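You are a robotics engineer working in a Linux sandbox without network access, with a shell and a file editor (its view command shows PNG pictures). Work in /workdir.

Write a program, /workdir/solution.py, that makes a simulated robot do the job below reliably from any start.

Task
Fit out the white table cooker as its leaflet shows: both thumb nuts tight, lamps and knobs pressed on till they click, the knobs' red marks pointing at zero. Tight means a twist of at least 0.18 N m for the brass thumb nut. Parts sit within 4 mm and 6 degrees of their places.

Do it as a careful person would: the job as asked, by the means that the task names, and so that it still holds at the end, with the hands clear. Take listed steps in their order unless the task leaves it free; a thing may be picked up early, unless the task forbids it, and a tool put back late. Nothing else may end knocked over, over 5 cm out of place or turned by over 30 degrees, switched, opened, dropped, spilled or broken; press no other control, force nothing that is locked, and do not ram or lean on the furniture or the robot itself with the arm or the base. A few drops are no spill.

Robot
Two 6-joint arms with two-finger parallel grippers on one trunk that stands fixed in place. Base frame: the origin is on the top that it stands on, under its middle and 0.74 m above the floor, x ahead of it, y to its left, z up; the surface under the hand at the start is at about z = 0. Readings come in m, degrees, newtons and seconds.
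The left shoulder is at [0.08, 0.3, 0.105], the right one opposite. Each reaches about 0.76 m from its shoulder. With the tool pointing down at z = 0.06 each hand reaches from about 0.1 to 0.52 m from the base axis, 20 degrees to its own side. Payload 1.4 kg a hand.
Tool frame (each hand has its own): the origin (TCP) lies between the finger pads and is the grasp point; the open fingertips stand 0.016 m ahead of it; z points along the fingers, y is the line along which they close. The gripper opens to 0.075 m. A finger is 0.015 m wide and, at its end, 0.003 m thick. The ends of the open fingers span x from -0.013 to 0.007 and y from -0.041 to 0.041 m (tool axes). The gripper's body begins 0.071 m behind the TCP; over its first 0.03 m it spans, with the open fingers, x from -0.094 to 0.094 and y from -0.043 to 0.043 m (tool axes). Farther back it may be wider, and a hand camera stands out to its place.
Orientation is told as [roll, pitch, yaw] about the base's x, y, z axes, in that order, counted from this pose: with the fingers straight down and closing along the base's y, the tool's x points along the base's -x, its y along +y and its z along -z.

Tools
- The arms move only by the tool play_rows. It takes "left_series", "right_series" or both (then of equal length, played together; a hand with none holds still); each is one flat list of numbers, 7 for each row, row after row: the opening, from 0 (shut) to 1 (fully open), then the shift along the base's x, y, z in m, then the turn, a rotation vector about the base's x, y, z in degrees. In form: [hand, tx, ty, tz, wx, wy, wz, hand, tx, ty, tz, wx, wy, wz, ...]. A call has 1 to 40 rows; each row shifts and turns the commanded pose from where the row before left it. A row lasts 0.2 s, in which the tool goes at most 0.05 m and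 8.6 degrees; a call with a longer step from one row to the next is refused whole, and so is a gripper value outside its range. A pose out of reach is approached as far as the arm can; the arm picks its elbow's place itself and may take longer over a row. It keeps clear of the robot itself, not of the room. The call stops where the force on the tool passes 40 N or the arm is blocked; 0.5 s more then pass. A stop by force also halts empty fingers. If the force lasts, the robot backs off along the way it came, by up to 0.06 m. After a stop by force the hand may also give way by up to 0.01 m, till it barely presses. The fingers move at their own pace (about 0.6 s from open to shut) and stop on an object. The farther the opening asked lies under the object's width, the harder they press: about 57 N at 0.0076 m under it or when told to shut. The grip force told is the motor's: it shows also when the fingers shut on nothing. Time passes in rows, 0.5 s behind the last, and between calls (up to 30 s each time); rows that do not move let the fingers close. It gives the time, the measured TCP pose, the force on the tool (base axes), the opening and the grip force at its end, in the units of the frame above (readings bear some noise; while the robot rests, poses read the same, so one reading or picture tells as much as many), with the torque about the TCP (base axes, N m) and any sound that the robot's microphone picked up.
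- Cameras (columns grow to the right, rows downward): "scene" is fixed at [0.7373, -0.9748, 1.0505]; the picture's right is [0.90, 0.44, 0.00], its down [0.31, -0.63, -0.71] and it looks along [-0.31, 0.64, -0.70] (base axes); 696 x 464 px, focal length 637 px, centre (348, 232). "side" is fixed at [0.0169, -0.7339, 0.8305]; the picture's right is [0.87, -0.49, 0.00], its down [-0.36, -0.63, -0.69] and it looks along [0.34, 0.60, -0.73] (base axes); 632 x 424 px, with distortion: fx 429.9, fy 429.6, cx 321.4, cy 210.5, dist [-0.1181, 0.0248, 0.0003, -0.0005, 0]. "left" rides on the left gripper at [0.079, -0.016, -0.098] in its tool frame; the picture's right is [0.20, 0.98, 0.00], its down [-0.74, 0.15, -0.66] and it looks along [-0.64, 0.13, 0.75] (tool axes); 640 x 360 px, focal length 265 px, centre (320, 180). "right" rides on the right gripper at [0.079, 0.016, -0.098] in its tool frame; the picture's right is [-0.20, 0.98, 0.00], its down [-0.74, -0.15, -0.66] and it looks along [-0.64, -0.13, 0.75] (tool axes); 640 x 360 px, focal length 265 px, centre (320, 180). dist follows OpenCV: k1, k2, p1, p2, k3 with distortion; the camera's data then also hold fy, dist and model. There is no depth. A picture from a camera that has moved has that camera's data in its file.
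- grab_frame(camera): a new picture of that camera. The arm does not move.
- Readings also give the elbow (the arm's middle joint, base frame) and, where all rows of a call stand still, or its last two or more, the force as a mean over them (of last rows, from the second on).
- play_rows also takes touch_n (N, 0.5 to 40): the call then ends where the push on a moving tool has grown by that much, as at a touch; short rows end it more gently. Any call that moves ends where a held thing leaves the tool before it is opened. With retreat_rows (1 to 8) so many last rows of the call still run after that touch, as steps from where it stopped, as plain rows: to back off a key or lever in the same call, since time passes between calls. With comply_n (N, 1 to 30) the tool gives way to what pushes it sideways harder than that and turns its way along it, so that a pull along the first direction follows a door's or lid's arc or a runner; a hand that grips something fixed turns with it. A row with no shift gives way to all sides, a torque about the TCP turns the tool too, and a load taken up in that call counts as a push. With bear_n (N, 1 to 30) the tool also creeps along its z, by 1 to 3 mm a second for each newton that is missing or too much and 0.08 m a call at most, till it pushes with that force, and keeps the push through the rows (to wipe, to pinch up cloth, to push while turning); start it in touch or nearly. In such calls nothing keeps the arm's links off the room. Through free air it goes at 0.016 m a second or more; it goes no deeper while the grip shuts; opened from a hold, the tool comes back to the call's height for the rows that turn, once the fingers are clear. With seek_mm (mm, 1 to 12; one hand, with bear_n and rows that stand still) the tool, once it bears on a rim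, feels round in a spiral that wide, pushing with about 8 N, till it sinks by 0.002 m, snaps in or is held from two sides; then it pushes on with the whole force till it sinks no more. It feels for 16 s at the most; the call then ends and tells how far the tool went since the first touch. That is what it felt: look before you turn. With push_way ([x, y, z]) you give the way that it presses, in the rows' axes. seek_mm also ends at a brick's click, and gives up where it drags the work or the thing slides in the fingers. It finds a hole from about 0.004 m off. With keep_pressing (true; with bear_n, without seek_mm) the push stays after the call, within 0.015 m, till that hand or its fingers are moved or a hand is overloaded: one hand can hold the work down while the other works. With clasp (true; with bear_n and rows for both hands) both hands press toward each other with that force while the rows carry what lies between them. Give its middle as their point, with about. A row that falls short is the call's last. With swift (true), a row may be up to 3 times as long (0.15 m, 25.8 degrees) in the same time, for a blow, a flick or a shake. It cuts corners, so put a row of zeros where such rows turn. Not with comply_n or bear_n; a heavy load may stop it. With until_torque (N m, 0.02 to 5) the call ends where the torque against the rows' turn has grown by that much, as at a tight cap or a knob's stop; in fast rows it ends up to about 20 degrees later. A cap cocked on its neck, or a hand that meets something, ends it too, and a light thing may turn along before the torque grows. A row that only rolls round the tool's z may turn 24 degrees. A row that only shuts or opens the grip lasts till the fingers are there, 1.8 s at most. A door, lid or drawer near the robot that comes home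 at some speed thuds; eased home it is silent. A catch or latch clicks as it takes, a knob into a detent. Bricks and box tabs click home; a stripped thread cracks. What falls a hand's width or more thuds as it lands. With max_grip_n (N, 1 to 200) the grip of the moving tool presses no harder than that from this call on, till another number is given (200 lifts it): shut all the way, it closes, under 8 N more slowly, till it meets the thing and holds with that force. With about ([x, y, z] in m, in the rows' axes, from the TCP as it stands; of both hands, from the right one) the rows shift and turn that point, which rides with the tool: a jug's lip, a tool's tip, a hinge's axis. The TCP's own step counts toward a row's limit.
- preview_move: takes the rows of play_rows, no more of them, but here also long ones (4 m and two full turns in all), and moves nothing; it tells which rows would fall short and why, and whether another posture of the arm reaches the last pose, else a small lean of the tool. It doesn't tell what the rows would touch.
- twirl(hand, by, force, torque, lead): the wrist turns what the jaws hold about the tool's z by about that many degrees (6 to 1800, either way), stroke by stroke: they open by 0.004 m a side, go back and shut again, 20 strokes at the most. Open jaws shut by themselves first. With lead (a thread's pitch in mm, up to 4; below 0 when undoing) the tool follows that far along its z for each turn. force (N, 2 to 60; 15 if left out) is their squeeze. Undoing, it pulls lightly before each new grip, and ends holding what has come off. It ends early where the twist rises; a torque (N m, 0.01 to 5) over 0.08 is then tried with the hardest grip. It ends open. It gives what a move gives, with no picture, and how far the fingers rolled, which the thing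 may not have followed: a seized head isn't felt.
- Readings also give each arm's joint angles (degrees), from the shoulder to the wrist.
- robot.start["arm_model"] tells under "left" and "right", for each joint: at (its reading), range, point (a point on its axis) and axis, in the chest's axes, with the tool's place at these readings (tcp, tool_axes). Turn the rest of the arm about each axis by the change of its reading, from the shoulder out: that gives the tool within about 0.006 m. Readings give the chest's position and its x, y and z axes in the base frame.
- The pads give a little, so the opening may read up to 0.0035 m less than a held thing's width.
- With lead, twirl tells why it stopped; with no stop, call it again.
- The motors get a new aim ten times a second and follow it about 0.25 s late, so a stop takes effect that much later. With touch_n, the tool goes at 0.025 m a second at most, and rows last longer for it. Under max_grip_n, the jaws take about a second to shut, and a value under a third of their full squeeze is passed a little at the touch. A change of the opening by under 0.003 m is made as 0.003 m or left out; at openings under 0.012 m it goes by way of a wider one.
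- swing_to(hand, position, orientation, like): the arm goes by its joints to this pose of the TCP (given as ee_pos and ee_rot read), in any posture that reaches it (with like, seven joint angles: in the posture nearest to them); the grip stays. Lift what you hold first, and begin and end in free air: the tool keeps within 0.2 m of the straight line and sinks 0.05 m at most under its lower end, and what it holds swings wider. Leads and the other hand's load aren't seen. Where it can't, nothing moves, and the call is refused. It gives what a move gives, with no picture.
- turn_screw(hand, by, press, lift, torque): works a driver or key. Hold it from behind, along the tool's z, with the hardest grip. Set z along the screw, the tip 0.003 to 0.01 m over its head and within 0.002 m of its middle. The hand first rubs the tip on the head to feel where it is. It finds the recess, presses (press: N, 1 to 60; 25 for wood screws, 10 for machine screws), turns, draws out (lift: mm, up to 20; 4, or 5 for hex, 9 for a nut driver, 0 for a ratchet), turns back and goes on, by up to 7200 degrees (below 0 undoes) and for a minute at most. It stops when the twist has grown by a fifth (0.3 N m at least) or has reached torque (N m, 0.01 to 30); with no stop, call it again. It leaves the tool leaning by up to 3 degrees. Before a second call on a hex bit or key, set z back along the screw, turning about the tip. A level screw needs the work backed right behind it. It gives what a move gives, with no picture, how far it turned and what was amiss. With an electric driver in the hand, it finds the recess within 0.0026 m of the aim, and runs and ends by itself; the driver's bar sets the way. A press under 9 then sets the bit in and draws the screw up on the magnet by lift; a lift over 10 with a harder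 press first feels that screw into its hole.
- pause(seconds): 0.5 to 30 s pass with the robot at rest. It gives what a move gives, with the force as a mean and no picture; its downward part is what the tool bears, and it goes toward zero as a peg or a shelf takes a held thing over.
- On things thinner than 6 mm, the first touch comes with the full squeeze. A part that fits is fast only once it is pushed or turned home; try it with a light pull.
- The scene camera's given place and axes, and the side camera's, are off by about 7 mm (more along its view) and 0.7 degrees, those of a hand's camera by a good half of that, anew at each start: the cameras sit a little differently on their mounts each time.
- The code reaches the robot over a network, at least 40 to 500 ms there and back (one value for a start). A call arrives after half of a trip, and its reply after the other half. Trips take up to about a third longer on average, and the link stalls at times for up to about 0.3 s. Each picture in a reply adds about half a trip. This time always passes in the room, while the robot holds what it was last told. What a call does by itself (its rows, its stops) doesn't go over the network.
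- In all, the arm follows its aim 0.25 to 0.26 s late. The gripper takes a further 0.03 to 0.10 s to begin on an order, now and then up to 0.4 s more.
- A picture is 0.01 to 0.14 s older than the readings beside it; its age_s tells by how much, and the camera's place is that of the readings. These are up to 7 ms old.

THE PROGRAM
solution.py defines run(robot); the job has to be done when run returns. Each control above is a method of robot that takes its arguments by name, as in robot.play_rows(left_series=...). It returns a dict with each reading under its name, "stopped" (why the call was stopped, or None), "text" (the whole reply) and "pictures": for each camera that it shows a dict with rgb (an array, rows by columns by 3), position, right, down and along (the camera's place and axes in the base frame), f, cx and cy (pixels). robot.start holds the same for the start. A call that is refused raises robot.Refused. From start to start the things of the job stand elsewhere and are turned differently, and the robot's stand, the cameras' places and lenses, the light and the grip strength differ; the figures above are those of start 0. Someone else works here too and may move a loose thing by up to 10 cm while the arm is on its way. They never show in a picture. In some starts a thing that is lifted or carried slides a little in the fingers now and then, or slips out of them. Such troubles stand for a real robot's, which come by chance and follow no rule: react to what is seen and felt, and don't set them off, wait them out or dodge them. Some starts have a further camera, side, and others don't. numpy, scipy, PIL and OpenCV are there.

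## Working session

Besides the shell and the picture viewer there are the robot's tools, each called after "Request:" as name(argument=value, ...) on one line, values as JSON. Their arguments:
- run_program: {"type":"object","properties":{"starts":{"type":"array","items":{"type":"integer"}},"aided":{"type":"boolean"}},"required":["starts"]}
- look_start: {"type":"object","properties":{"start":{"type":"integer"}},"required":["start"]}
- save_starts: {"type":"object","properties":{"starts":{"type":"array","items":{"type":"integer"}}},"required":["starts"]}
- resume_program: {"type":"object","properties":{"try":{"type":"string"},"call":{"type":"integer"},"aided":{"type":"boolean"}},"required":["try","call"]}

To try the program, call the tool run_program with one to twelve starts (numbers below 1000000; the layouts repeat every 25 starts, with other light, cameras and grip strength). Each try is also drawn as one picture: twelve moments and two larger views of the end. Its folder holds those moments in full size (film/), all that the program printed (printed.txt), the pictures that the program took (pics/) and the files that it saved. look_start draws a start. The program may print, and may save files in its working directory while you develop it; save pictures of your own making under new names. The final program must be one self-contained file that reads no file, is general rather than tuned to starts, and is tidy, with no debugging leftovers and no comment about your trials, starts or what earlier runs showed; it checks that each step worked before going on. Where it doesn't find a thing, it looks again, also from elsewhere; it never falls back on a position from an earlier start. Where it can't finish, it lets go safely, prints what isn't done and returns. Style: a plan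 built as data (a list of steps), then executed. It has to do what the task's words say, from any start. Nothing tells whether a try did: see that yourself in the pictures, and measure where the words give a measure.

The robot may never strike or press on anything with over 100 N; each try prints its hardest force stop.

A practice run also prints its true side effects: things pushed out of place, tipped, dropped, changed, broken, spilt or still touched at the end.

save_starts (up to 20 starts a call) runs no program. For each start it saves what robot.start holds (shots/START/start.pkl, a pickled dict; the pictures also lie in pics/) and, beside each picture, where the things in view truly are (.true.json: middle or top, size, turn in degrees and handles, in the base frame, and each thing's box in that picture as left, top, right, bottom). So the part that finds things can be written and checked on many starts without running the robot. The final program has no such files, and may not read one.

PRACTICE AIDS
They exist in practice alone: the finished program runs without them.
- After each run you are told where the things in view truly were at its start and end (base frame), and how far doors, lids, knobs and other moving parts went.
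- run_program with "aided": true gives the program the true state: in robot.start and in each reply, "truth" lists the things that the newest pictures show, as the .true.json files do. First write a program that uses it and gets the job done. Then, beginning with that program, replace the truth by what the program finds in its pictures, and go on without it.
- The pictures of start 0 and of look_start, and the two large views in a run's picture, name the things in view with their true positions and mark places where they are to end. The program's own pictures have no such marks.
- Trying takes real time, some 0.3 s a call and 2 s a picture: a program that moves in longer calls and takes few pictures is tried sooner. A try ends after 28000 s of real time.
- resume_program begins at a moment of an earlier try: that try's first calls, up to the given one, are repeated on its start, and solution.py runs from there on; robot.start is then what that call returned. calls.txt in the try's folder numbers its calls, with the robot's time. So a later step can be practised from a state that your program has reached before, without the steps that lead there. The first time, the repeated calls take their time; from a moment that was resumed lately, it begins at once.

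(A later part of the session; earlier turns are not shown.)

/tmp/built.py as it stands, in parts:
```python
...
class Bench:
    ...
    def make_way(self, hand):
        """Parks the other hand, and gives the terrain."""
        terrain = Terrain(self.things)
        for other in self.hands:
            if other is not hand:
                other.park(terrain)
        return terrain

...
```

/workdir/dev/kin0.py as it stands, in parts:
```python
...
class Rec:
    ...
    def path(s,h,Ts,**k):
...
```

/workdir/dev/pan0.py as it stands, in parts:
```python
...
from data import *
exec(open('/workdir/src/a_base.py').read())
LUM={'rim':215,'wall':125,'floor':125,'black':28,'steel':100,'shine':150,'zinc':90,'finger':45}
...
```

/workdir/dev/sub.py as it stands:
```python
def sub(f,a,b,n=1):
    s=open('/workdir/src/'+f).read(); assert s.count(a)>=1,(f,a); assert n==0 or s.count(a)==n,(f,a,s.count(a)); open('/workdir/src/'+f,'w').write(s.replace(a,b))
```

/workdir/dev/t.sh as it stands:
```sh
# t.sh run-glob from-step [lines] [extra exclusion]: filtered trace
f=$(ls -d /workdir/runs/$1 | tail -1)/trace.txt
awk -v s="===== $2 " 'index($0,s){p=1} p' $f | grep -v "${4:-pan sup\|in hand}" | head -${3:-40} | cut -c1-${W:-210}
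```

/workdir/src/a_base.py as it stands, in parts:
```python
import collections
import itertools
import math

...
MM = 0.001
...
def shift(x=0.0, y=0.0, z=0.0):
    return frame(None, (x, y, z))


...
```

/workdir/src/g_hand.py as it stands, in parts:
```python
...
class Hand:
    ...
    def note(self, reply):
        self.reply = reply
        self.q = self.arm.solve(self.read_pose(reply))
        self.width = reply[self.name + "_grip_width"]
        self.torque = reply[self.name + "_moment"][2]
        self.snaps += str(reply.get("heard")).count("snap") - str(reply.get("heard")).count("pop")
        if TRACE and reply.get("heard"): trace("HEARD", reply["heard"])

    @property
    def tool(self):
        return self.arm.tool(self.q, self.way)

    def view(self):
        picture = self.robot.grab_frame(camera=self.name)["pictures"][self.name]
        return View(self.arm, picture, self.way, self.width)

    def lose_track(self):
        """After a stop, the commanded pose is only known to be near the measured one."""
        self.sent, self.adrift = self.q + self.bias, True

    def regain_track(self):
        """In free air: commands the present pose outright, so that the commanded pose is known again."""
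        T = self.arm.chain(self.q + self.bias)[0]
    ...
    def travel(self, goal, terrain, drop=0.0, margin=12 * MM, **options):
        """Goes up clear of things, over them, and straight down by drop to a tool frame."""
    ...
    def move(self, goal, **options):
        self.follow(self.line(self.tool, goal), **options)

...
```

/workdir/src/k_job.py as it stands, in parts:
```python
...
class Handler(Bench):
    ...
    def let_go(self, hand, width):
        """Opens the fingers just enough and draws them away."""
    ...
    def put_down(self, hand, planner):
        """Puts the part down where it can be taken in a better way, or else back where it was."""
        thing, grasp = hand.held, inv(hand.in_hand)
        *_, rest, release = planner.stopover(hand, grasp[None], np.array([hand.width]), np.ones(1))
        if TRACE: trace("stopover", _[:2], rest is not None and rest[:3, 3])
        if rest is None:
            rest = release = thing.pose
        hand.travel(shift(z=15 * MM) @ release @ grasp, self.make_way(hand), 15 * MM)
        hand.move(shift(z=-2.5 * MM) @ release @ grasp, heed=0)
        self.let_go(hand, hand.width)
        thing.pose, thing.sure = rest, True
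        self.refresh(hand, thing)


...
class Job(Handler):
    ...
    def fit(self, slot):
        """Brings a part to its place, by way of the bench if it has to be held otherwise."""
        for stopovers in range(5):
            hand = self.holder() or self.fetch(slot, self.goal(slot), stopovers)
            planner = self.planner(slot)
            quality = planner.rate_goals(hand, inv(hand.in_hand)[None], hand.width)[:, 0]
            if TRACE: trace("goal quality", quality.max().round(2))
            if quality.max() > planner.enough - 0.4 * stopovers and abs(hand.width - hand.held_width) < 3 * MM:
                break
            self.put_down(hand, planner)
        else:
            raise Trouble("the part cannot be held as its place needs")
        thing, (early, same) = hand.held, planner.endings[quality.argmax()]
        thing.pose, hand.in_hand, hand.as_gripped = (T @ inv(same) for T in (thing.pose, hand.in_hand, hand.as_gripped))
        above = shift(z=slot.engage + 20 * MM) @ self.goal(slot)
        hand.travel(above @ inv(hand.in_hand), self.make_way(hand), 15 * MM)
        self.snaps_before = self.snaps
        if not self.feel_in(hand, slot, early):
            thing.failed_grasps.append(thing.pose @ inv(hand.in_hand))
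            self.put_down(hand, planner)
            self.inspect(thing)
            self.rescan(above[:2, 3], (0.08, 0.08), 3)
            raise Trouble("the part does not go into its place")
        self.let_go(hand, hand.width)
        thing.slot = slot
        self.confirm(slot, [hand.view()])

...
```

```bash
cd /workdir; W=200 sh dev/t.sh 025_start143 9 90 'pan sup\|marks\|track'
```

```text
 284 ===== 9 fit left regulator try 1 t 594 real 1088
 284 plan energy regulator ['-9.00 right', '1.50 left'] tilt 0
 287 grip off [-0.1 1.1 -3.0 | -0.7 0.1 -0.0]
 289 grip off [0.2 0.0 -2.2 | -0.2 0.1 -0.1]
 290 width 33.6 of 34.0 force 28 [0.2 0.2 -1.9 | -0.3 0.2 -0.1]
 291 TROUBLE the left arm was stopped: stopped in row 3 (left hand): the held thing left the tool; the commanded pose is now the measured one 
 291 ===== 9 fit left regulator try 2 t 608 real 1102
 292 goal quality 1.5
 292 stopover [np.float64(1.0), np.float64(3.0)] [0.438 0.268 0.008]
 297 TROUBLE the left arm was stopped: stopped in row 1 (left hand): the force on the tool passed its limit at 40 N (the readings are from after the stop); the commanded pose is now the measured one 
 297 ===== 9 fit left regulator try 3 t 620 real 1117
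 297 plan energy regulator ['-9.00 right', '1.50 left'] tilt 3
 302 grip off [-0.3 0.2 1.0 | -0.2 0.1 -0.1]
 303 width 4.8 of 34.0 force 30 [-0.1 0.5 1.4 | -0.2 0.2 -0.0]
 311 inspect energy regulator (np.float64(0.8), '[8.0 6.3 -26.2 | 0.4 2.6 -3.1]', array([ 0.001, -0.001,  1.   ])) ['#73', '#74', '#75']
 311 TROUBLE the fingers did not shut on the energy regulator as they should 
 311 ===== 9 fit left regulator try 4 t 647 real 1147
 311 plan energy regulator ['-9.00 right', '1.30 left'] tilt 30
 314 grip off [-0.6 2.9 0.9 | -0.4 0.2 -0.3]
 316 grip off [1.2 0.7 -0.5 | -0.1 0.1 0.2]
 317 width 33.6 of 34.0 force 26 [0.9 0.2 -0.4 | 0.0 0.0 0.1]
 319 in hand 1 [-0.7 -0.2 -0.2 | -0.0 -0.2 -0.2]
 319 goal quality 1.3
 321 in hand 1 [-0.6 -0.3 -0.6 | 0.1 -0.0 -0.2]
 323 dab 0 hover [0.7 0.4 5.3] aim [0. 0.] landed [ 0.2 -0.7  1.5] [-0.4 -0.4 -0.1] [-1.3, 1.3, 4.0]
 324 in hand 1 [-1.3 -0.1 0.2 | -0.2 -0.3 -0.0]
 324 seen [0.2 -1.6 8.2 | -0.5 -0.8 -0.2] high 8.6 early 0 
 326 dab 1 hover [ 1.4 -1.8  6.3] aim [0.   0.25] landed [-0.7  0.6 -4.5] [ 0.3 -0.2 -0. ] [-0.9, -0.2, 1.9]
 328 in hand 1 [-1.1 -0.1 -0.0 | -0.1 -0.1 0.0]
 328 seen [0.4 -1.0 0.6 | 0.1 -0.3 -0.3] high 0.7 early 0 IN
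 331 CHECK left regulator [-0.6 -1.5 0.0 | -0.1 0.0 0.3]
 331 ===== 10 review the fitted parts try 1 t 683 real 1201
 338 CHECK spring 4 [-0.9 -0.9 -0.0 | 0.0 -0.0 -0.1]
 338 CHECK spring 4 [0.0 -0.6 -0.0 | 0.0 0.0 0.0]
 338 CHECK spring 4 [-0.6 -1.1 -0.0 | 0.0 0.0 -0.3]
 338 CHECK spring 5 [-1.4 -0.1 -0.0 | -0.0 -0.0 -0.4]
 338 CHECK spring 5 [-0.5 -0.8 -0.0 | 0.0 0.1 -0.3]
 338 CHECK spring 5 [0.2 -0.2 -0.0 | -0.0 0.0 0.6]
 338 CHECK spring 6 [-0.9 -1.2 -0.0 | 0.1 -0.0 0.2]
 338 CHECK spring 6 [-0.4 1.1 -0.0 | -0.0 0.0 0.0]
 344 CHECK capacitor [-0.3 -1.8 -0.0 | -0.1 -0.0 0.9]
 344 CHECK capacitor [-0.9 0.2 -0.1 | 0.0 -0.1 0.2]
 344 CHECK capacitor [-0.9 0.2 -0.0 | 0.0 -0.1 -0.5]
 344 CHECK terminal block [-0.6 0.5 0.0 | -0.0 0.1 -0.5]
 344 CHECK terminal block [-0.8 1.1 0.0 | 0.0 0.0 -0.1]
 344 CHECK right regulator [0.3 -0.6 0.1 | -0.0 -0.0 -0.5]
 344 CHECK right regulator [0.6 -0.7 -0.0 | 0.1 -0.0 0.0]
 351 CHECK spring 1 [-0.2 0.6 -0.0 | 0.1 -0.0 -0.1]
 351 CHECK spring 1 [0.5 0.7 0.0 | -0.0 0.0 0.6]
 351 CHECK spring 1 [-0.2 0.4 -0.0 | 0.0 -0.0 -0.9]
 351 CHECK spring 2 [0.3 -0.2 0.0 | -0.0 0.0 -0.1]
 351 CHECK spring 2 [0.0 0.4 -0.0 | -0.1 -0.0 -0.1]
 351 CHECK spring 3 [0.4 -0.0 -0.0 | -0.0 0.0 -0.9]
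 351 CHECK spring 3 [0.1 -0.0 0.0 | 0.0 0.0 -0.3]
 351 CHECK left regulator [-0.5 -0.9 -0.0 | -0.0 0.0 0.1]
 351 CHECK left regulator [-0.3 -0.4 0.0 | 0.1 -0.0 0.8]
 351 ===== 11 fit right element try 1 t 736 real 1259
 351 plan element ['1.50 right', '-9.00 left'] tilt 0
 355 grip off [-0.2 -0.3 -0.9 | 0.1 0.1 -0.2]
 356 width 14.6 of 14.0 force 57 [0.1 0.2 -1.1 | -0.2 0.5 -0.2]
 358 in hand 1 [-3.4 -0.3 1.0 | 0.5 -1.3 1.6]
 358 goal quality 1.45
 360 in hand 1 [-4.7 -1.1 0.7 | -0.0 -0.1 4.1]
 362 dab 0 hover [ 1.3 -0.5  6.4] aim [0. 0.] landed [-1.1 -2.  -5.2] [-0.2  1.5  0.1] [-1.1, -0.7, -2.5]
 364 in hand 1 [-4.3 -1.1 0.5 | 0.2 -0.1 4.6]
 364 seen [-0.7 -2.0 -0.6 | 0.2 -0.1 -0.4] high -0.2 early 0 IN
 367 CHECK right element [-0.1 -1.9 -0.1 | 0.1 0.2 0.1]
 367 ===== 12 fit left element try 1 t 766 real 1300
 367 plan element ['-9.00 right', '1.50 left'] tilt 0
 371 grip off [-0.3 0.2 0.2 | -0.4 -0.0 -0.1]
 372 width 14.6 of 14.0 force 57 [0.6 -0.4 0.2 | -0.2 0.1 0.1]
 374 in hand 1 [-3.7 0.4 0.7 | -0.5 -2.0 -2.5]
 374 goal quality 1.44
 376 in hand 1 [-5.1 0.8 0.3 | -0.4 -0.8 -2.3]
 380 dab 0 hover [-1.9 -2.2  6.1] aim [0. 0.] landed [-3.   0.1 -4.7] [1.2 0.4 0. ] [-0.4, 1.1, -1.4]
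 382 in hand 1 [-5.6 0.6 -0.9 | 1.0 -0.8 -5.9]
 382 seen [-4.6 -0.5 7.0 | -0.6 1.6 3.8] high 10.0 early 0 
 384 dab 1 hover [3.1 0.7 8. ] aim [0. 0.] landed [-1.1  0.8 -4.7] [-0.5  1.5  0.3] [0.1, -0.3, -2.7]
 386 in hand 1 [-5.5 0.9 -0.6 | 0.6 -0.6 -5.8]
 386 seen [-0.4 0.6 -0.4 | -0.4 -0.5 0.2] high 0.5 early 0 IN
 389 CHECK left element [-0.2 1.0 0.0 | -0.2 0.0 0.3]
 389 ===== 13 fit control panel try 1 t 805 real 1356
 389 plan control panel ['0.86 right', '0.82 left'] tilt 8
 393 grip off [-0.3 -0.4 -0.4 | 0.1 0.1 0.0]
 394 width 55.4 of 56.0 force 57 [0.4 0.0 0.4 | 0.0 0.1 0.0]
 396 in hand 1 [0.0 0.2 -0.0 | -1.1 0.1 -0.3]
 396 goal quality 1.49
 398 in hand 1 [-0.1 0.2 0.1 | -1.3 0.2 -0.2]
 402 dab 0 hover [-2.5  3.1  9.4] aim [0. 0.] landed [-0.1  1.5 -0.8] [-0.6 -0.7 -0.2] [-2.9, 0.7, -0.4]
 403 in hand 1 [0.0 0.3 -0.1 | -1.5 -0.1 -0.3]
```

```bash
cd /workdir; sed -n 289,300p runs/025_start143/calls.txt | cut -c1-260; cat runs/025_start143/printed.txt | cut -c1-250; sed -n 1,3p runs/025_start126/calls.txt | cut -c1-200;  grep -n "fit right knob try 1" -A22 runs/025_start126/trace.txt | grep -v "pan sup\|marks\|track" | cut -c1-190;  sed -n 773,817p runs/025_start126/trace.txt | grep -v "pan sup\|marks\|track" | cut -c1-190
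```

```text
289 604.9 s play_rows
290 606.3 s play_rows
291 608.1 s play_rows
292 609.1 s play_rows
293 610.9 s play_rows
294 611.9 s swing_to
295 617.3 s play_rows
296 618.7 s play_rows
297 619.9 s play_rows
298 621.6 s play_rows
299 622.7 s swing_to
300 624.3 s play_rows
fit spring 1: the support spring was not where it had been
fit spring 6: the support spring lay otherwise than it had seemed
fit left regulator: the left arm was stopped: stopped in row 3 (left hand): the held thing left the tool; the commanded pose is now the measured one
fit left regulator: the left arm was stopped: stopped in row 1 (left hand): the force on the tool passed its limit at 40 N (the readings are from after the stop); the commanded pose is now the measured one
fit left regulator: the fingers did not shut on the energy regulator as they should
open []
calls 747 sim 1758 real 3018 cpu 192
1 1.0 s swing_to
2 3.0 s play_rows
3 4.1 s swing_to
689: 786 ===== 24 fit right knob try 1 t 1802 real 3037
690- 786 plan knob ['-9.00 right', '0.74 left', '0.55 left'] tilt 22
693- 789 grip off [1.2 0.2 1.4 | 0.3 0.2 -0.3]
694- 790 width 33.1 of 34.0 force 26 [1.3 -0.1 1.6 | 0.3 0.3 -0.4]
696- 792 in hand 1 [0.2 -0.2 -0.3 | 0.0 -2.5 0.2]
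697- 792 goal quality -9.17
698- 792 stopover [np.float64(1.0), np.float64(2.3462886660931597)] [0.406 0.331 0.008]
701- 797 plan knob ['-8.75 right', '1.10 left'] tilt 15
704- 800 grip off [-0.5 0.2 0.2 | 0.1 -0.2 -0.1]
705- 801 width 32.4 of 34.0 force 26 [-0.1 0.1 1.6 | -0.0 0.3 0.0]
707- 803 in hand 1 [1.1 -0.1 -0.5 | -0.4 1.4 -0.1]
708- 803 goal quality 0.86
711- 805 in hand 1 [1.0 -0.1 -0.1 | -0.0 1.3 -0.2]
 870 CHECK right knob [0.7 0.2 -1.0 | 0.0 0.0 11.8]
 876 CHECK right knob [0.8 -0.6 -3.4 | -0.0 -0.1 12.1]
 876 CHECK right knob [0.9 -0.9 -3.8 | -0.0 -0.1 12.1]
 876 CHECK right knob [0.8 -2.3 -3.9 | 0.1 -0.1 11.9]
 882 inspect knob (np.float64(0.4), '[-0.1 0.4 -1.7 | -0.1 0.2 -2.8]', array([-0., -0.,  1.])) ['#187', '#188', '#189']
 882 TROUBLE the right knob does not snap in 
 882 ===== 24 fit right knob try 2 t 1999 real 3463
 882 plan knob ['1.19 right', '0.74 left'] tilt 15
 885 grip off [-0.2 -0.6 0.4 | -0.1 0.2 0.0]
 886 width 32.8 of 34.0 force 26 [0.5 0.1 1.5 | -0.3 0.0 0.0]
 888 in hand 1 [-0.5 0.6 -0.2 | -1.9 -2.9 2.0]
 888 goal quality 1.12
 890 PAN WIDER sup 0.38 -> 0.49 [-0.3 -0.9 -0.9 | 0.5 0.2 -0.3] #192
 890 in hand 1 [-0.7 0.5 -0.2 | -1.8 -3.4 2.1]
 893 dab 0 hover [ 0.6 -0.6  5.1] aim [0. 0.] landed [-0.7 -0.1 -2.6] [-0.   0.5  0. ] [-3.0, -0.8, 1.3]
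 894 PAN WIDER sup 0.40 -> 0.67 [0.2 -2.1 -3.0 | -0.1 0.2 -0.1] #194
 894 in hand 1 [-0.5 0.5 -0.2 | -1.8 -2.9 2.1]
 894 seen [-0.3 2.6 10.3 | -0.1 0.6 0.4] high 10.5 early 0 
 897 dab 1 hover [-1.3  2.5 11.4] aim [0. 0.] landed [-0.8 -0.  -6.2] [-1.3  1.   0. ] [-1.0, -0.5, -0.6]
 899 in hand 1 [-0.5 0.6 -0.3 | -1.8 -2.8 2.0]
 899 seen [-1.1 -1.6 -3.7 | -0.4 -0.1 0.2] high -3.6 early 0 IN
 902 CHECK right knob [-0.3 -0.5 -0.8 | 0.0 0.0 -0.0]
 902 ===== 25 press right knob try 3 t 2026 real 3520
```

```bash
cd /workdir; grep -h "^ *[0-9]* push\|===== .* press\|HEARD snap" runs/02[45]_start*/trace.txt | awk '/=====/{if(l)print l; l=$5" "$6" "$8":"} /push/{l=l" "$3"/"$4} /HEARD/{l=l" SNAP"} END{print l}' | sort | uniq -c | sort -rn | head -50
```

```text
     13 red lamp 1: 8/0 14/0 19/0 23/0 15/3 SNAP 20/5
     13 left knob 1: 8/0 14/0 SNAP 19/0
     12 right knob 1: 8/0 14/0 SNAP 19/0
     11 orange lamp 1: 8/0 14/0 19/0 23/0 15/3 SNAP 20/5
      5 orange lamp 1: 8/0 14/0 19/0 23/0 15/3 20/5 27/0 SNAP 25/6
      4 left knob 1: 8/0 SNAP 14/0
      3 right knob 1: 8/0 SNAP 14/0
      2 red lamp 1: 8/0 14/0 19/0 23/0 SNAP 15/3
      2 red lamp 1: 8/0 14/0 19/0 23/0 15/3 20/5 27/0 SNAP 25/6
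      1 right knob 3: 8/0 14/0 19/0 23/0 SNAP 15/3
      1 right knob 2: 8/0 14/0 19/0 23/0 15/3 20/5 27/0 25/6 8/0 14/0 19/0 23/0 15/3 20/5 27/0 25/6
      1 right knob 1: 8/0 14/0 19/0 SNAP 23/0
      1 right knob 1: 8/0 14/0 19/0 23/0 SNAP 15/3
      1 right knob 1: 8/0 14/0 19/0 23/0 15/3
      1 red lamp 1: 8/0
      1 orange lamp 1: 8/0 14/0 19/0 23/0 SNAP 15/3
      1 orange lamp 1: 8/0 14/0 19/0 23/0 15/3 SNAP 20/5 SNAP
      1 left knob 2: 8/0 14/0 SNAP 19/0
      1 left knob 1: 8/0 14/0 19/0 23/0 15/3 20/5 27/0 25/6 8/0 14/0 19/0 23/0 15/3 20/5 27/0 25/6
```

```bash
cd /workdir; export OMP_NUM_THREADS=1; cat dev/drive.py; sed -n 1,30p src/a_base.py; python3 - <<'E'
import sys; sys.path.insert(0,'dev')
from sub import sub
sub('k_job.py','''        """Puts the part down where it can be taken in a better way, or else back where it was."""
''','''        """Puts the part down where it can be taken in a better way, or else back where it was.

        One that has slid in the fingers may hang lower than is known, and is set down by feel.
        """
''')
sub('k_job.py','''        hand.travel(shift(z=15 * MM) @ release @ grasp, self.make_way(hand), 15 * MM)
        hand.move(shift(z=-2.5 * MM) @ release @ grasp, heed=0)
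        self.let_go(hand, hand.width)
''','''        spare, by_feel = (thing.kind.height, {"touch_n": 8}) if hand.has_slid else (0, {})
        hand.travel(shift(z=15 * MM + spare) @ release @ grasp, self.make_way(hand), 15 * MM, 12 * MM + spare)
        with contextlib.suppress(Trouble):
            hand.move(shift(z=-2.5 * MM) @ release @ grasp, heed=0, **by_feel)
        self.let_go(hand, max(hand.width, hand.held_width))
''')
sub('k_job.py',''' and abs(hand.width - hand.held_width) < 3 * MM:''',''' and not hand.has_slid:''')
sub('g_hand.py','''    def view(self):
''','''    @property
    def has_slid(self):
        """Whether the fingers have come to hold their part elsewhere than at first."""
        return abs(self.width - self.held_width) > 3 * MM

    def view(self):
''')
sub('a_base.py','''import collections
''','''import collections
import contextlib
''')
E
echo '{"cap":3200,"resume":"runs/025_start121/ck_13.pkl"}' > dev/cfg.json
```

```text
# development driver: runs the job with tracing and checkpoints. cfg in dev/cfg.json:
# {"resume": "runs/x/ck_N.pkl", "steps": {start: [plan indices]}, "until": n, "cap": sim seconds}
from lib import *
import lib,traceback
from rec import Log
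class Cap(BaseException): pass
def run(robot):
    cfg=json.load(open('/workdir/dev/cfg.json'));lib.TRACE=True;robot=Log(robot);DEV.robot=robot;DEV.out=open('trace.txt','w');t0=time.time()
    now=lambda: max(h.reply['t'] for h in job.hands)
    def checkpoint(job,step,n):
        i=PLAN.index(step)
        if n==1: pickle.dump((job,robot.n),open('ck_%02d.pkl'%i,'wb'))
        trace('=====',i,describe(step),'try',n,'t %.0f real %.0f'%(now(),time.time()-t0))
        if now()>cfg.get('cap',1e9) or os.path.exists('/workdir/dev/STOP'): raise Cap
    Job.checkpoint=checkpoint
    start=os.getcwd().split('start')[-1]
    plan=[PLAN[i] for i in cfg.get('steps',{}).get(start,range(cfg.get('until',len(PLAN))))]
    try:
        if cfg.get('resume'):
            job,robot.n=pickle.load(open('/workdir/'+cfg['resume'],'rb'))
            for h in job.hands: h.robot=robot
        else:
            job=Job(robot);job.survey()
            pickle.dump(([(th.kind.name,th.pose) for th in job.things if th.kind not in PARTS+[REST]],job.views,[]),open('survey.pkl','wb'));del job.views
        try: job.execute(plan)
        except Cap: print('CAPPED')
        pickle.dump((job,robot.n),open('ck_end.pkl','wb'))
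        if cfg.get('extra'): exec(open('/workdir/'+cfg['extra']).read(),{**lib.__dict__,'job':job,'robot':robot})
        job.leave()
        print('open',[PLAN.index(s) for s in job.open_steps(plan)])
    except Exception: traceback.print_exc(file=sys.stdout)
    trace('===== end')
    print('calls',robot.n,'sim %.0f real %.0f cpu %.0f'%(now(),time.time()-t0,time.process_time()))
import collections
import itertools
import math

import cv2
import numpy as np
from scipy import ndimage
from scipy.spatial.transform import Rotation

cv2.setNumThreads(1)

MM = 0.001
DEG = math.pi / 180
EX, EY, EZ = np.eye(3)
HANDS = ("left", "right")
FAR = 9.0
TRACE = False


# ------------------------------------------------------------------------------------------------
# Frames
# ------------------------------------------------------------------------------------------------

def rot(w):
    """Rotation matrix of a rotation vector."""
    return cv2.Rodrigues(np.asarray(w, float))[0]


def rotvec(R):
    return Rotation.from_matrix(R[:3, :3]).as_rotvec()
```

Request:
resume_program(try="025_start121", call=525)

```text
start 121: the program ran to its end; ended at 2089 s after 418 calls; force stops 0; side effects: none; picture: runs/026_start121/film.png
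truly, at the start (base frame, m): table cooker pan middle [0.353, -0.003, 0.027], turned 90.0 degrees; support spring middle [0.433, -0.301, 0.018], turned -26.0 degrees; support spring middle [0.415, -0.334, 0.018], turned -90.0 degrees; support spring middle [0.346, -0.223, 0.007], turned -175.0 degrees; cooker element middle [0.229, -0.345, 0.023], turned 180.0 degrees; energy regulator middle [0.433, 0.421, 0.032], turned 3.0 degrees; support spring middle [0.491, -0.261, 0.007], turned -94.0 degrees; support spring middle [0.376, -0.411, 0.018], turned 149.0 degrees; support spring middle [0.466, -0.452, 0.01], turned -25.0 degrees; cooker element middle [0.229, 0.33, 0.023], turned 180.0 degrees; energy regulator middle [0.443, 0.318, 0.032], turned -124.0 degrees; porcelain terminal block middle [0.456, 0.254, 0.018], turned 90.0 degrees; suppressor capacitor middle [0.407, 0.248, 0.019], turned 90.0 degrees; control panel middle [0.133, -0.003, 0.026], turned 87.0 degrees; brass thumb nut middle [0.359, 0.244, 0.015], turned -90.0 degrees; control knob middle [0.381, 0.354, 0.017], turned 90.0 degrees
truly, at the end (base frame, m): table cooker pan middle [0.353, -0.003, 0.027], turned 90.0 degrees; cooker element middle [0.327, -0.102, 0.043], turned 180.0 degrees; energy regulator middle [0.461, 0.094, 0.032], turned 90.0 degrees; cooker element middle [0.328, 0.096, 0.043], turned 178.0 degrees; energy regulator middle [0.459, -0.102, 0.032], turned 90.0 degrees; porcelain terminal block middle [0.241, -0.002, 0.018], turned -91.0 degrees; suppressor capacitor middle [0.418, -0.003, 0.019], turned -90.0 degrees; control panel middle [0.459, -0.004, 0.037], turned 90.0 degrees; brass thumb nut middle [0.458, -0.169, 0.046], turned -112.0 degrees; control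 knob middle [0.459, -0.102, 0.052], turned 91.0 degrees; orange pilot lamp middle [0.458, -0.032, 0.036], turned 141.0 degrees; brass thumb nut middle [0.46, 0.163, 0.046], turned -50.0 degrees; control knob middle [0.461, 0.094, 0.052], turned 89.0 degrees; red pilot lamp middle [0.459, 0.024, 0.036], turned -29.0 degrees; spring peg board middle [0.3, -0.344, 0.014], turned 90.0 degrees; cooker parts board middle [0.301, 0.33, 0.004], turned 90.0 degrees
tighten right thumb nut: the nut still turns
tighten left thumb nut: the nut still turns
open []
calls 943 sim 2089 real 1852 cpu 52
```

```bash
cd /workdir; W=170 sh dev/t.sh 026_start121 13 40 'pan sup\|marks\|track'; grep -n "STOP\|TROUBLE\|=====" runs/026_start121/trace.txt | cut -c1-200; echo '{"cap":3200,"resume":"runs/025_start143/ck_09.pkl","until":11}' > dev/cfg.json
```

```text
 525 ===== 13 fit control panel try 1 t 1076 real 0
 525 plan control panel ['-9.12 right', '0.55 left', '-9.30 left'] tilt 23
 528 grip off [-2.5 1.3 0.5 | -0.2 -0.2 -0.2]
 530 grip off [-1.6 -1.1 -0.8 | 0.1 -0.2 0.0]
 531 width 55.2 of 56.0 force 59 [-1.5 -0.8 -0.7 | -0.0 -0.2 0.0]
 533 in hand 1 [-1.2 0.4 0.2 | 1.5 -0.0 -0.8]
 533 goal quality 1.21
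 535 in hand 1 [-1.1 0.4 0.1 | 1.5 0.0 -0.9]
 537 dab 0 hover [ 2.   2.2 11.5] aim [0. 0.] landed [ 0.1  0.3 -5.1] [-0.2  1.1  0.2] [-3.1, 1.4, 0.6]
 539 in hand 1 [0.9 0.4 3.2 | 1.7 3.2 -1.2]
 539 seen [-0.9 0.0 8.5 | 2.7 -0.5 0.4] high 17.5 early 0 
 544 dab 1 hover [ 1.5 -2.4 13.2] aim [ 0.  -0.5] landed [ -0.7  -1.1 -11.3] [ 1.5  0.3 -0.2] [-1.0, 1.2, -1.3]
 546 in hand 1 [1.0 0.3 3.1 | 2.0 3.3 -1.2]
 546 seen [0.8 -0.0 0.2 | 0.0 0.1 0.0] high 0.3 early 0 IN
 549 CHECK control panel [-0.4 -0.4 0.0 | 0.3 -0.2 0.0]
 549 ===== 14 fit right thumb nut try 1 t 1111 real 58
 549 plan thumb nut ['-9.00 right', '-0.11 left', '0.62 left'] tilt 22
 552 grip off [0.5 0.6 1.1 | -0.2 0.0 0.2]
 553 width 23.5 of 26.0 force 28 [1.3 1.0 1.8 | -0.2 0.1 0.3]
 555 in hand 1 [0.1 -0.2 -0.4 | 0.2 0.6 -0.3]
 555 goal quality -9.23
 555 stopover [np.float64(0.4222821710775354), np.float64(3.0)] [ 0.174 -0.18  -0.   ]
 560 plan thumb nut ['1.75 right', '0.14 left'] tilt 0
 564 grip off [-0.3 -0.2 -0.4 | 0.1 0.0 -0.1]
 565 width 23.4 of 26.0 force 29 [0.5 0.5 1.0 | -0.3 0.1 0.1]
 567 in hand 1 [0.7 -0.1 0.5 | 0.1 1.4 0.1]
 567 goal quality 1.5
 569 in hand 1 [0.7 0.0 0.5 | -0.0 1.4 -0.2]
 572 dab 0 hover [-1.2  4.2 10.7] aim [0. 0.] landed [-1.3  1.1 -4.5] [-1.1  0.3 -0.2] [-0.5, -0.3, -0.3]
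 574 in hand 1 [1.0 0.1 0.5 | -0.1 2.5 -0.2]
 574 seen [0.5 0.8 0.6 | 1.1 -0.4 -0.3] high 0.8 early 0 IN
 577 CHECK right thumb nut [0.1 0.3 -0.1 | -0.0 0.0 0.1]
 577 ===== 15 run down right thumb nut try 1 t 1175 real 148
 581 straddle right 245 tilt 0 [-0.3 0.4 3.1 | -0.1 -0.1 -0.2]
 583 stroke 0 [-0.05, -0.01, 0.05] [-0.1, 0.7, 1.7] grip 15.0 [-1.1 0.2 0.9 | 0.3 0.2 0.3]
 587 stroke 1 [-0.01, 0.03, 0.01] [0.2, -0.9, 1.6] grip 14.7 [-1.4 0.2 -1.1 | 0.1 0.0 0.5]
 591 STOP stopped in row 32 (right hand): the torque grew by the amount asked; the commanded pose is now the measured one [-0.02, 0.03, -0.07] 0.0235
 593 ===== 16 tighten right thumb nut try 1 t 1244 real 274
 597 straddle right 245 tilt 0 [-3.2 -1.2 0.8 | 0.1 0.2 0.1]
 599 twist [-0.3 1.1 -0.2 | 0.0 -0.2 -2.7] [0.0, 0.26, 0.06] 0.0241
1: 525 ===== 13 fit control panel try 1 t 1076 real 0
28: 549 ===== 14 fit right thumb nut try 1 t 1111 real 58
56: 577 ===== 15 run down right thumb nut try 1 t 1175 real 148
61: 591 STOP stopped in row 32 (right hand): the torque grew by the amount asked; the commanded pose is now the measured one [-0.02, 0.03, -0.07] 0.0235
62: 593 ===== 16 tighten right thumb nut try 1 t 1244 real 274
81: 617 TROUBLE the nut still turns 
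82: 617 ===== 15 run down right thumb nut try 2 t 1281 real 344
91: 646 STOP stopped in row 11 (right hand): the torque grew by the amount asked; the commanded pose is now the measured one [-0.02, -0.06, -0.06] 0.0234
92: 648 ===== 16 tighten right thumb nut try 2 t 1415 real 570
112: 670 ===== 17 fit left thumb nut try 1 t 1448 real 627
131: 686 ===== 18 run down left thumb nut try 1 t 1472 real 665
134: 691 STOP stopped in row 19 (left hand): the torque grew by the amount asked; the commanded pose is now the measured one [-0.05, 0.05, 0.0] 0.0238
135: 693 ===== 19 tighten left thumb nut try 1 t 1488 real 696
154: 718 TROUBLE the nut still turns 
155: 718 ===== 18 run down left thumb nut try 2 t 1523 real 785
167: 759 STOP stopped in row 6 (left hand): the torque grew by the amount asked; the commanded pose is now the measured one [0.0, -0.04, -0.22] 0.0237
168: 761 ===== 19 tighten left thumb nut try 2 t 1718 real 1185
185: 780 ===== 20 fit orange lamp try 1 t 1747 real 1242
210: 804 ===== 21 press orange lamp try 1 t 1788 real 1312
233: 823 ===== 22 fit red lamp try 1 t 1827 real 1404
255: 839 ===== 23 press red lamp try 1 t 1854 real 1455
267: 851 ===== 24 fit right knob try 1 t 1886 real 1537
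302: 874 ===== 25 press right knob try 1 t 1937 real 1617
312: 883 ===== 26 point right knob try 1 t 1956 real 1654
326: 889 ===== 27 fit left knob try 1 t 1968 real 1671
348: 907 ===== 28 press left knob try 1 t 1997 real 1719
370: 922 ===== 29 point left knob try 1 t 2027 real 1772
384: 928 ===== 30 review the fitted parts try 1 t 2039 real 1787
468: 943 ===== end
```

Request:
resume_program(try="025_start143", call=284)

```text
start 143: the program ran to its end; ended at 1014 s after 231 calls; force stops 0; side effects: none; picture: runs/027_start143/film.png
truly, at the start (base frame, m): table cooker pan middle [0.326, -0.01, 0.027], turned 90.0 degrees; support spring middle [0.469, -0.226, 0.007], turned -180.0 degrees; support spring middle [0.434, -0.343, 0.018], turned -178.0 degrees; support spring middle [0.354, -0.361, 0.018], turned 54.0 degrees; cooker element middle [0.229, -0.345, 0.023], turned 180.0 degrees; energy regulator middle [0.449, 0.402, 0.032], turned 90.0 degrees; support spring middle [0.326, -0.452, 0.01], turned 156.0 degrees; support spring middle [0.274, -0.452, 0.01], turned 61.0 degrees; support spring middle [0.396, -0.415, 0.018], turned 94.0 degrees; cooker element middle [0.229, 0.33, 0.023], turned 180.0 degrees; energy regulator middle [0.465, 0.298, 0.032], turned -1.0 degrees; porcelain terminal block middle [0.425, 0.239, 0.018], turned -133.0 degrees; suppressor capacitor middle [0.472, 0.444, 0.011], turned -178.0 degrees; control panel middle [0.131, -0.01, 0.026], turned 90.0 degrees; brass thumb nut middle [0.359, 0.244, 0.015], turned -90.0 degrees; control knob middle [0.381, 0.354, 0.017], turned 90.0 degrees
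truly, at the end (base frame, m): table cooker pan middle [0.326, -0.01, 0.027], turned 90.0 degrees; support spring middle [0.363, -0.109, 0.018], turned -2.0 degrees; support spring middle [0.364, 0.088, 0.018], turned -73.0 degrees; support spring middle [0.286, 0.134, 0.018], turned -135.0 degrees; cooker element middle [0.229, -0.344, 0.023], turned 180.0 degrees; energy regulator middle [0.433, 0.088, 0.032], turned 90.0 degrees; support spring middle [0.285, -0.154, 0.018], turned -6.0 degrees; support spring middle [0.285, -0.064, 0.018], turned 158.0 degrees; support spring middle [0.286, 0.043, 0.018], turned 128.0 degrees; cooker element middle [0.229, 0.33, 0.023], turned 180.0 degrees; energy regulator middle [0.433, -0.109, 0.032], turned 90.0 degrees; porcelain terminal block middle [0.213, -0.01, 0.018], turned 90.0 degrees; suppressor capacitor middle [0.391, -0.01, 0.019], turned 90.0 degrees; control panel middle [0.131, -0.01, 0.026], turned 90.0 degrees; brass thumb nut middle [0.359, 0.244, 0.015], turned -90.0 degrees; control knob middle [0.381, 0.354, 0.017], turned 90.0 degrees
fit left regulator: the left arm was stopped: stopped in row 3 (left hand): the held thing left the tool; the commanded pose is now the measured one
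fit left regulator: the part does not go into its place
open []
calls 515 sim 1014 real 732 cpu 15
```

```bash
cd /workdir; W=190 sh dev/t.sh 027_start143 9 130 'pan sup\|marks\|track'; sed -n 289,300p runs/027_start143/calls.txt
```

```text
 284 ===== 9 fit left regulator try 1 t 594 real 0
 284 plan energy regulator ['-9.00 right', '1.50 left'] tilt 0
 287 grip off [0.4 0.9 -3.2 | -0.5 0.1 0.1]
 289 grip off [0.3 1.5 -2.0 | -0.6 0.1 -0.0]
 290 width 33.6 of 34.0 force 28 [0.4 0.9 -0.7 | -0.4 -0.0 -0.1]
 291 TROUBLE the left arm was stopped: stopped in row 3 (left hand): the held thing left the tool; the commanded pose is now the measured one 
 291 ===== 9 fit left regulator try 2 t 609 real 20
 292 goal quality 1.5
 292 stopover [np.float64(1.0), np.float64(3.0)] [0.438 0.268 0.008]
 299 plan energy regulator ['-8.75 right', '1.75 left'] tilt 0
 303 grip off [-1.0 0.3 -4.1 | 0.3 -0.5 0.1]
 305 grip off [0.2 -0.2 -2.0 | 0.2 -0.2 -0.0]
 306 width 33.6 of 34.0 force 26 [1.2 -0.7 0.3 | 0.0 0.0 -0.1]
 308 in hand 1 [0.1 -0.2 0.0 | 0.0 -0.5 0.3]
 308 goal quality 1.5
 310 in hand 1 [0.0 -0.0 0.2 | -0.2 -0.4 0.2]
 313 dab 0 hover [-2.2 -2.9  6.2] aim [0. 0.] landed [-0.4 -0.5  0.6] [ 0.7 -1.  -0.2] [-1.9, 1.3, 2.4]
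 314 in hand 1 [-0.9 -0.1 0.8 | 0.3 -1.6 0.4]
 314 seen [0.9 0.8 6.8 | -0.4 -0.4 -0.2] high 7.0 early 0 
 316 dab 1 hover [1.7 0.2 5.9] aim [-0.25 -0.25] landed [-0.4  0.1  0.2] [-0.6 -0.2 -0. ] [0.1, 0.0, 2.7]
 319 dab 2 hover [ 1.  -1.1  9.7] aim [ 0.25 -0.75] landed [0.7 0.6 0.3] [-0.7 -0.3  0.2] [-1.1, -0.4, 2.0]
 322 dab 3 hover [ 1.7 -1.1 10. ] aim [ 0. -1.] landed [-0.2 -1.6  0.5] [-1.  -0.4  0.1] [-2.6, 1.0, 2.2]
 325 dab 4 hover [ 1.3 -2.8 11.1] aim [-0.5  -0.25] landed [-0.5  0.2 -0. ] [-0.6 -0.4  0.1] [-1.2, -0.1, 2.9]
 328 dab 5 hover [ 0.9 -0.6 10. ] aim [ 1.   -0.75] landed [ 0.8 -0.8  0.5] [-0.9 -0.8  0.2] [-1.2, -0.1, 4.1]
 331 dab 6 hover [ 2.3 -1.6 11.7] aim [-1.5  -0.25] landed [-1.3 -0.5  0.8] [-1.1 -0.4 -0. ] [-0.8, -0.1, 2.3]
 332 in hand 1 [-0.9 -0.1 0.6 | 0.2 -1.7 0.4]
 332 seen [-1.3 -0.9 6.7 | -1.1 -0.5 0.0] high 7.3 early 0 
 335 dab 7 hover [-0.2 -2.9 11.8] aim [-0.5   1.25] landed [-0.4  0.6  0.3] [-0.5 -1.1  0. ] [-2.2, 0.4, 1.0]
 338 dab 8 hover [ 1.3 -1.1 12.3] aim [-0.25  1.75] landed [0.6 1.7 0.3] [-0.1 -1.5 -0.1] [-0.9, 1.0, 2.3]
 341 dab 9 hover [ 2.6  0.3 11.9] aim [-1.5  1. ] landed [-1.8  1.5  0.8] [-0.4 -1.   0. ] [-1.3, 1.4, 1.5]
 343 dab 10 hover [ 3.3 -1.6 10.5] aim [ 1.75 -0.25] landed [ 0.8 -0.2  0.5] [-0.   0.1  0. ] [-2.3, 1.5, 2.6]
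 346 dab 11 hover [ 1.7 -1.8  8.7] aim [-1.75  0.  ] landed [-2.4  0.2  0.4] [ 0.3  0.6 -0.1] [-1.7, 0.7, 2.1]
 349 dab 12 hover [ 2.1 -2.3  8.4] aim [2.25 0.  ] landed [2.3 0.6 0.8] [ 0.5 -0.4  0. ] [-2.1, 1.0, 2.9]
 350 in hand 1 [-1.1 -0.0 0.7 | 0.0 -2.6 0.4]
 350 seen [2.2 0.5 6.9 | -0.5 -0.5 0.0] high 7.2 early 0 
 353 dab 13 hover [ 2.7 -0.6  8.6] aim [-0.5   1.75] landed [-0.8  1.5 -0.1] [0.  0.2 0. ] [-1.7, 0.2, 1.7]
 355 dab 14 hover [3.4 1.  5.5] aim [ 1.75 -1.25] landed [ 2.8 -1.   0.7] [-0.9  0.3  0.2] [-1.5, 1.5, 0.7]
 357 dab 15 hover [ 3.3 -1.2  7. ] aim [ 0.5 -1.5] landed [ 0.9 -1.1  0.9] [-1.   1.   0.2] [-3.4, 2.4, 1.0]
 360 dab 16 hover [ 2.8 -2.8 12.7] aim [-1.25 -1.5 ] landed [-1.  -1.4  1.1] [-1.   1.7  0.2] [-2.9, 1.4, 0.3]
 363 dab 17 hover [ 1.3 -2.8 11.6] aim [1.   1.75] landed [0.4 1.1 1.5] [-0.   1.6  0.1] [-1.2, 0.4, 1.1]
 366 dab 18 hover [ 2.4 -0.9 13.6] aim [1.5 2. ] landed [2.4 0.8 1.5] [ 0.5  1.5 -0. ] [-1.1, 1.7, 1.0]
 367 in hand 1 [-0.7 0.1 0.3 | -0.5 -2.3 0.4]
 367 seen [1.4 -1.8 7.9 | 0.7 0.7 -0.4] high 8.3 early 0 
 370 dab 19 hover [ 2.4 -3.1  9.6] aim [0.25 0.5 ] landed [ 0.9 -0.3  2.2] [1.5 1.1 0.1] [-2.0, 0.6, 1.4]
 372 dab 20 hover [ 1.4 -0.2  5.9] aim [-0.25  0.75] landed [ 0.4 -0.   2.4] [ 1.8  1.4 -0. ] [-2.7, 1.1, 1.9]
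 374 dab 21 hover [-0.7 -3.1  9. ] aim [-0.5   0.75] landed [-1.   0.7  0.1] [ 1.1 -0.2 -0.1] [0.2, -0.5, 3.1]
 377 dab 22 hover [ 1.  -1.2 11.3] aim [0.5  1.25] landed [0.1 1.3 1.8] [ 1.6 -0.7 -0.2] [-1.4, 0.0, 3.0]
 380 dab 23 hover [ 1.4  0.1 11.3] aim [1.5  0.75] landed [0.6 2.3 1.9] [ 1.9 -0.8  0.1] [0.2, 0.4, 2.6]
 382 dab 24 hover [ 3.  -1.1  7. ] aim [1.5 0.5] landed [1.6 0.4 1.1] [ 0.3 -0.2  0.1] [-0.7, 0.6, 2.6]
 383 in hand 1 [-0.8 0.1 0.2 | -0.4 -2.4 0.3]
 383 seen [2.5 2.4 7.2 | 0.2 -0.0 0.5] high 7.3 early 0 
 386 dab 25 hover [ 3.8  1.8 11.7] aim [-1.    0.75] landed [-0.5  0.4  1.2] [-0.3  0.9  0. ] [1.5, -1.3, 4.1]
 389 dab 26 hover [ 0.2 -0.4 10.8] aim [-1.25  1.75] landed [-0.8  2.4  1.1] [0.2 1.1 0. ] [-0.5, -0.6, 3.0]
 392 dab 27 hover [-0.4  1.7  8.9] aim [-1.75  0.  ] landed [-3.1  0.4  1.1] [-0.3  1.6 -0.1] [-2.6, 1.1, 1.2]
 395 dab 28 hover [-1.4 -0.1 10.9] aim [-1.25 -0.25] landed [-1.6  0.   0.6] [-0.5  1.3  0.1] [-1.3, 0.8, 2.1]
 398 dab 29 hover [-0.9 -0.6  8.1] aim [1. 0.] landed [0.5 0.9 0.5] [-0.1  0.7  0. ] [-2.2, 0.9, 2.1]
 401 dab 30 hover [ 2.3 -0.8 12.9] aim [ 1. -1.] landed [ 0.9 -0.7  1.4] [-0.4  0.4  0. ] [-2.0, 1.1, 2.0]
 402 in hand 1 [-0.8 0.3 0.4 | -0.9 -2.3 0.3]
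 402 seen [1.6 -0.4 7.4 | -0.3 -0.1 0.1] high 7.5 early 0 
 405 dab 31 hover [ 2.7 -1.2  9.4] aim [-1.25 -1.25] landed [-0.7 -1.5  0.2] [-0.9  0.7  0.2] [-0.7, 1.0, 2.2]
 405 stopover [np.float64(1.0), np.float64(3.0)] [0.338 0.124 0.008]
 416 inspect energy regulator (np.float64(0.57), '[-0.2 -0.5 -0.1 | -0.4 0.1 -0.3]', array([0.   , 0.001, 1.   ])) ['#13', '#14', '#15']
 422 rescan [0.434 0.082] missing [] ['#16', '#17', '#18']
 422 TROUBLE the part does not go into its place 
 422 ===== 9 fit left regulator try 3 t 837 real 420
 422 plan energy regulator ['-9.00 right', '1.50 left'] tilt 0
 425 grip off [-0.0 -0.4 -0.8 | 0.1 -0.0 -0.1]
 426 width 33.6 of 34.0 force 26 [-0.2 0.6 0.7 | 0.1 -0.0 -0.1]
 428 in hand 1 [-0.6 -0.1 0.1 | -0.1 -0.4 0.2]
 428 goal quality 1.5
 430 in hand 1 [-0.6 0.0 0.1 | -0.2 -0.5 0.2]
 433 dab 0 hover [ 1.5 -0.3  7.7] aim [0. 0.] landed [ 0.  -0.4  0.3] [-0.7 -0.2  0.1] [-1.2, 1.0, 2.6]
 434 in hand 1 [-1.5 0.1 0.5 | -0.1 -1.5 0.4]
 434 seen [-1.0 -2.9 6.4 | -1.8 -0.1 -0.4] high 7.1 early 0 
 437 dab 1 hover [ 0.4 -4.7 14. ] aim [0. 0.] landed [-0.8  0.2 -0.2] [-0.6 -0.3 -0.2] [-1.8, 0.7, 2.4]
 440 dab 2 hover [ 1.  -1.1 11.8] aim [0.5 0. ] landed [-0.7 -0.1 -0.2] [-0.4 -0.5 -0.1] [-1.2, -0.4, 2.4]
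 443 dab 3 hover [ 0.7 -0.9 10.9] aim [0.75 0.  ] landed [0.6 0.3 0.4] [-0.5 -1.   0. ] [-3.1, 1.2, 2.6]
 445 dab 4 hover [ 1.3 -0.6  6.1] aim [ 0.5 -1. ] landed [ 0.6 -1.3  0.4] [-0.7 -1.  -0.1] [-1.9, 1.5, 1.0]
 448 dab 5 hover [ 2.2 -2.8 11.9] aim [0.25 1.25] landed [ 0.1  1.7 -0.1] [ 0.2 -1.  -0.2] [-0.4, 0.4, 2.7]
 451 dab 6 hover [ 1.3  0.2 10.4] aim [1.25 0.  ] landed [ 1.7 -0.6  0.6] [-0.2 -1.5 -0.1] [0.4, 0.1, 2.8]
 452 in hand 1 [-1.2 -0.1 0.3 | 0.2 -1.1 0.4]
 452 seen [1.5 -0.6 6.8 | 0.1 -1.2 -0.0] high 7.2 early 0 
 455 dab 7 hover [ 3.3 -1.6 12.4] aim [1.   0.75] landed [0.8 1.7 0.7] [ 0.4 -1.2 -0.2] [-1.2, 1.3, 2.1]
 458 dab 8 hover [ 2.   0.3 11.9] aim [ 0.25 -0.25] landed [ 0.7 -0.4  0.4] [-0.4 -1.2 -0. ] [-1.8, 1.4, 1.5]
 460 dab 9 hover [ 1.3 -1.1  6.2] aim [-1. -1.] landed [-0.8 -0.7  0.4] [-0.7 -1.1 -0.1] [-0.5, 0.7, 2.3]
 463 dab 10 hover [ 0.9 -1.7 13.1] aim [-1.5  1. ] landed [-1.4  0.6  0.9] [-0.7 -1.3 -0.2] [-1.1, 0.2, 3.4]
 466 dab 11 hover [-0.4 -0.4 10.2] aim [1.5  0.75] landed [0.5 0.8 0.4] [-0.6 -2.  -0.1] [-0.5, 0.3, 2.9]
 468 dab 12 hover [ 1.1 -2.7  9. ] aim [2.   0.75] landed [ 1.4 -1.3  0.8] [ 0.2 -1.3 -0.3] [-0.4, 0.0, 3.6]
 469 in hand 1 [-1.4 0.0 0.4 | 0.1 -1.4 0.4]
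 469 seen [3.1 0.0 6.9 | -0.0 -1.4 0.1] high 7.4 early 0 
 472 dab 13 hover [ 4.3 -1.5 12.2] aim [-0.5  -0.25] landed [-0.8  0.6  0.1] [-0.2 -0.7  0. ] [0.6, -0.1, 1.1]
 474 dab 14 hover [-1.6  0.7  5.9] aim [-0.25 -0.5 ] landed [-0.3 -0.1  0.4] [-0.5 -1.3  0.1] [-1.0, 1.3, 2.3]
 477 dab 15 hover [ 1.4 -1.3 13.1] aim [-0.5 -1. ] landed [-0.2 -1.2  0.6] [-1.  -1.7 -0.1] [-1.6, 0.2, 2.5]
 480 dab 16 hover [ 0.6 -1.4  8.3] aim [-1.5 -0.5] landed [-1.1 -0.6  0.5] [-1.3 -1.7 -0.1] [-0.8, 1.1, 3.2]
 482 dab 17 hover [ 2.1 -1.2 10.3] aim [ 1.   -0.75] landed [ 1.5 -1.5  0.8] [-0.3 -0.4 -0.3] [-1.3, 0.4, 5.1]
 485 dab 18 hover [ 2.5 -2.5  8.2] aim [ 0.5  -0.25] landed [ 2.1 -0.5  0.9] [-0.1 -0.6 -0.1] [-1.1, 1.2, 2.7]
 486 in hand 1 [-1.3 -0.0 0.4 | 0.2 -1.2 0.4]
 486 seen [2.3 0.8 6.9 | 0.1 -0.4 0.0] high 7.0 early 0 
 489 dab 19 hover [ 2.8 -0.1  6.8] aim [-0.5 -1. ] landed [-1.2 -1.2 -5.7] [-0.1  0.8 -0.2] [-0.8, 0.8, 1.7]
 491 in hand 1 [-1.4 0.1 0.4 | -0.0 -1.4 0.4]
 491 seen [-0.9 -1.1 -0.3 | -0.4 -0.1 0.1] high -0.1 early 0 IN
 494 CHECK left regulator [0.4 -0.2 0.0 | -0.1 -0.0 -0.4]
 494 ===== 10 review the fitted parts try 1 t 956 real 674
 501 CHECK spring 4 [-0.9 -0.8 -0.0 | -0.0 -0.0 0.1]
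 501 CHECK spring 4 [-0.2 -0.7 -0.0 | -0.0 0.0 0.1]
 501 CHECK spring 4 [-0.7 -1.3 -0.0 | 0.0 0.0 0.0]
 501 CHECK spring 5 [-1.4 -0.1 -0.0 | -0.0 -0.0 -0.5]
 501 CHECK spring 5 [-0.5 -0.8 -0.0 | 0.0 0.1 -0.4]
 501 CHECK spring 5 [-0.5 -0.6 -0.0 | -0.0 -0.0 -0.1]
 501 CHECK spring 6 [-0.7 -0.9 -0.0 | 0.1 -0.0 -0.2]
 501 CHECK spring 6 [0.7 -1.4 -0.0 | 0.0 0.0 -0.0]
 507 CHECK capacitor [0.1 -1.8 -0.1 | -0.1 -0.0 -0.4]
 507 CHECK capacitor [-0.9 0.1 -0.0 | 0.0 -0.1 -0.3]
 507 CHECK capacitor [-0.8 0.0 -0.0 | 0.0 -0.1 -0.1]
 507 CHECK terminal block [-0.6 0.5 0.1 | -0.0 0.0 -0.6]
 507 CHECK terminal block [-0.9 1.1 0.0 | 0.0 0.0 -0.1]
 507 CHECK right regulator [0.3 -0.6 0.0 | -0.0 -0.0 -0.7]
 507 CHECK right regulator [0.5 -0.7 -0.1 | 0.1 0.1 0.0]
 514 CHECK spring 1 [-0.5 0.6 -0.0 | 0.0 -0.0 -0.0]
 514 CHECK spring 1 [0.5 0.8 -0.0 | -0.0 0.0 0.5]
 514 CHECK spring 1 [-0.1 0.6 -0.0 | 0.0 0.0 -0.3]
 514 CHECK spring 2 [0.4 -0.2 0.0 | -0.0 0.0 -0.1]
 514 CHECK spring 2 [-0.0 0.3 -0.0 | -0.1 -0.0 0.1]
 514 CHECK spring 3 [0.2 0.1 -0.0 | -0.0 0.0 -0.1]
 514 CHECK spring 3 [0.3 0.3 0.0 | 0.0 0.0 -0.4]
 514 CHECK left regulator [0.5 -0.4 -0.0 | -0.0 0.1 -0.7]
 514 CHECK left regulator [0.8 0.1 0.0 | 0.1 -0.0 -0.1]
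 515 ===== end
289 605.0 s play_rows
290 606.4 s play_rows
291 608.9 s play_rows
292 609.9 s play_rows
293 612.1 s play_rows
294 613.1 s swing_to
295 618.6 s play_rows
296 621.6 s play_rows
297 622.8 s play_rows
298 624.2 s play_rows
299 624.5 s grab_frame
300 626.0 s swing_to
```

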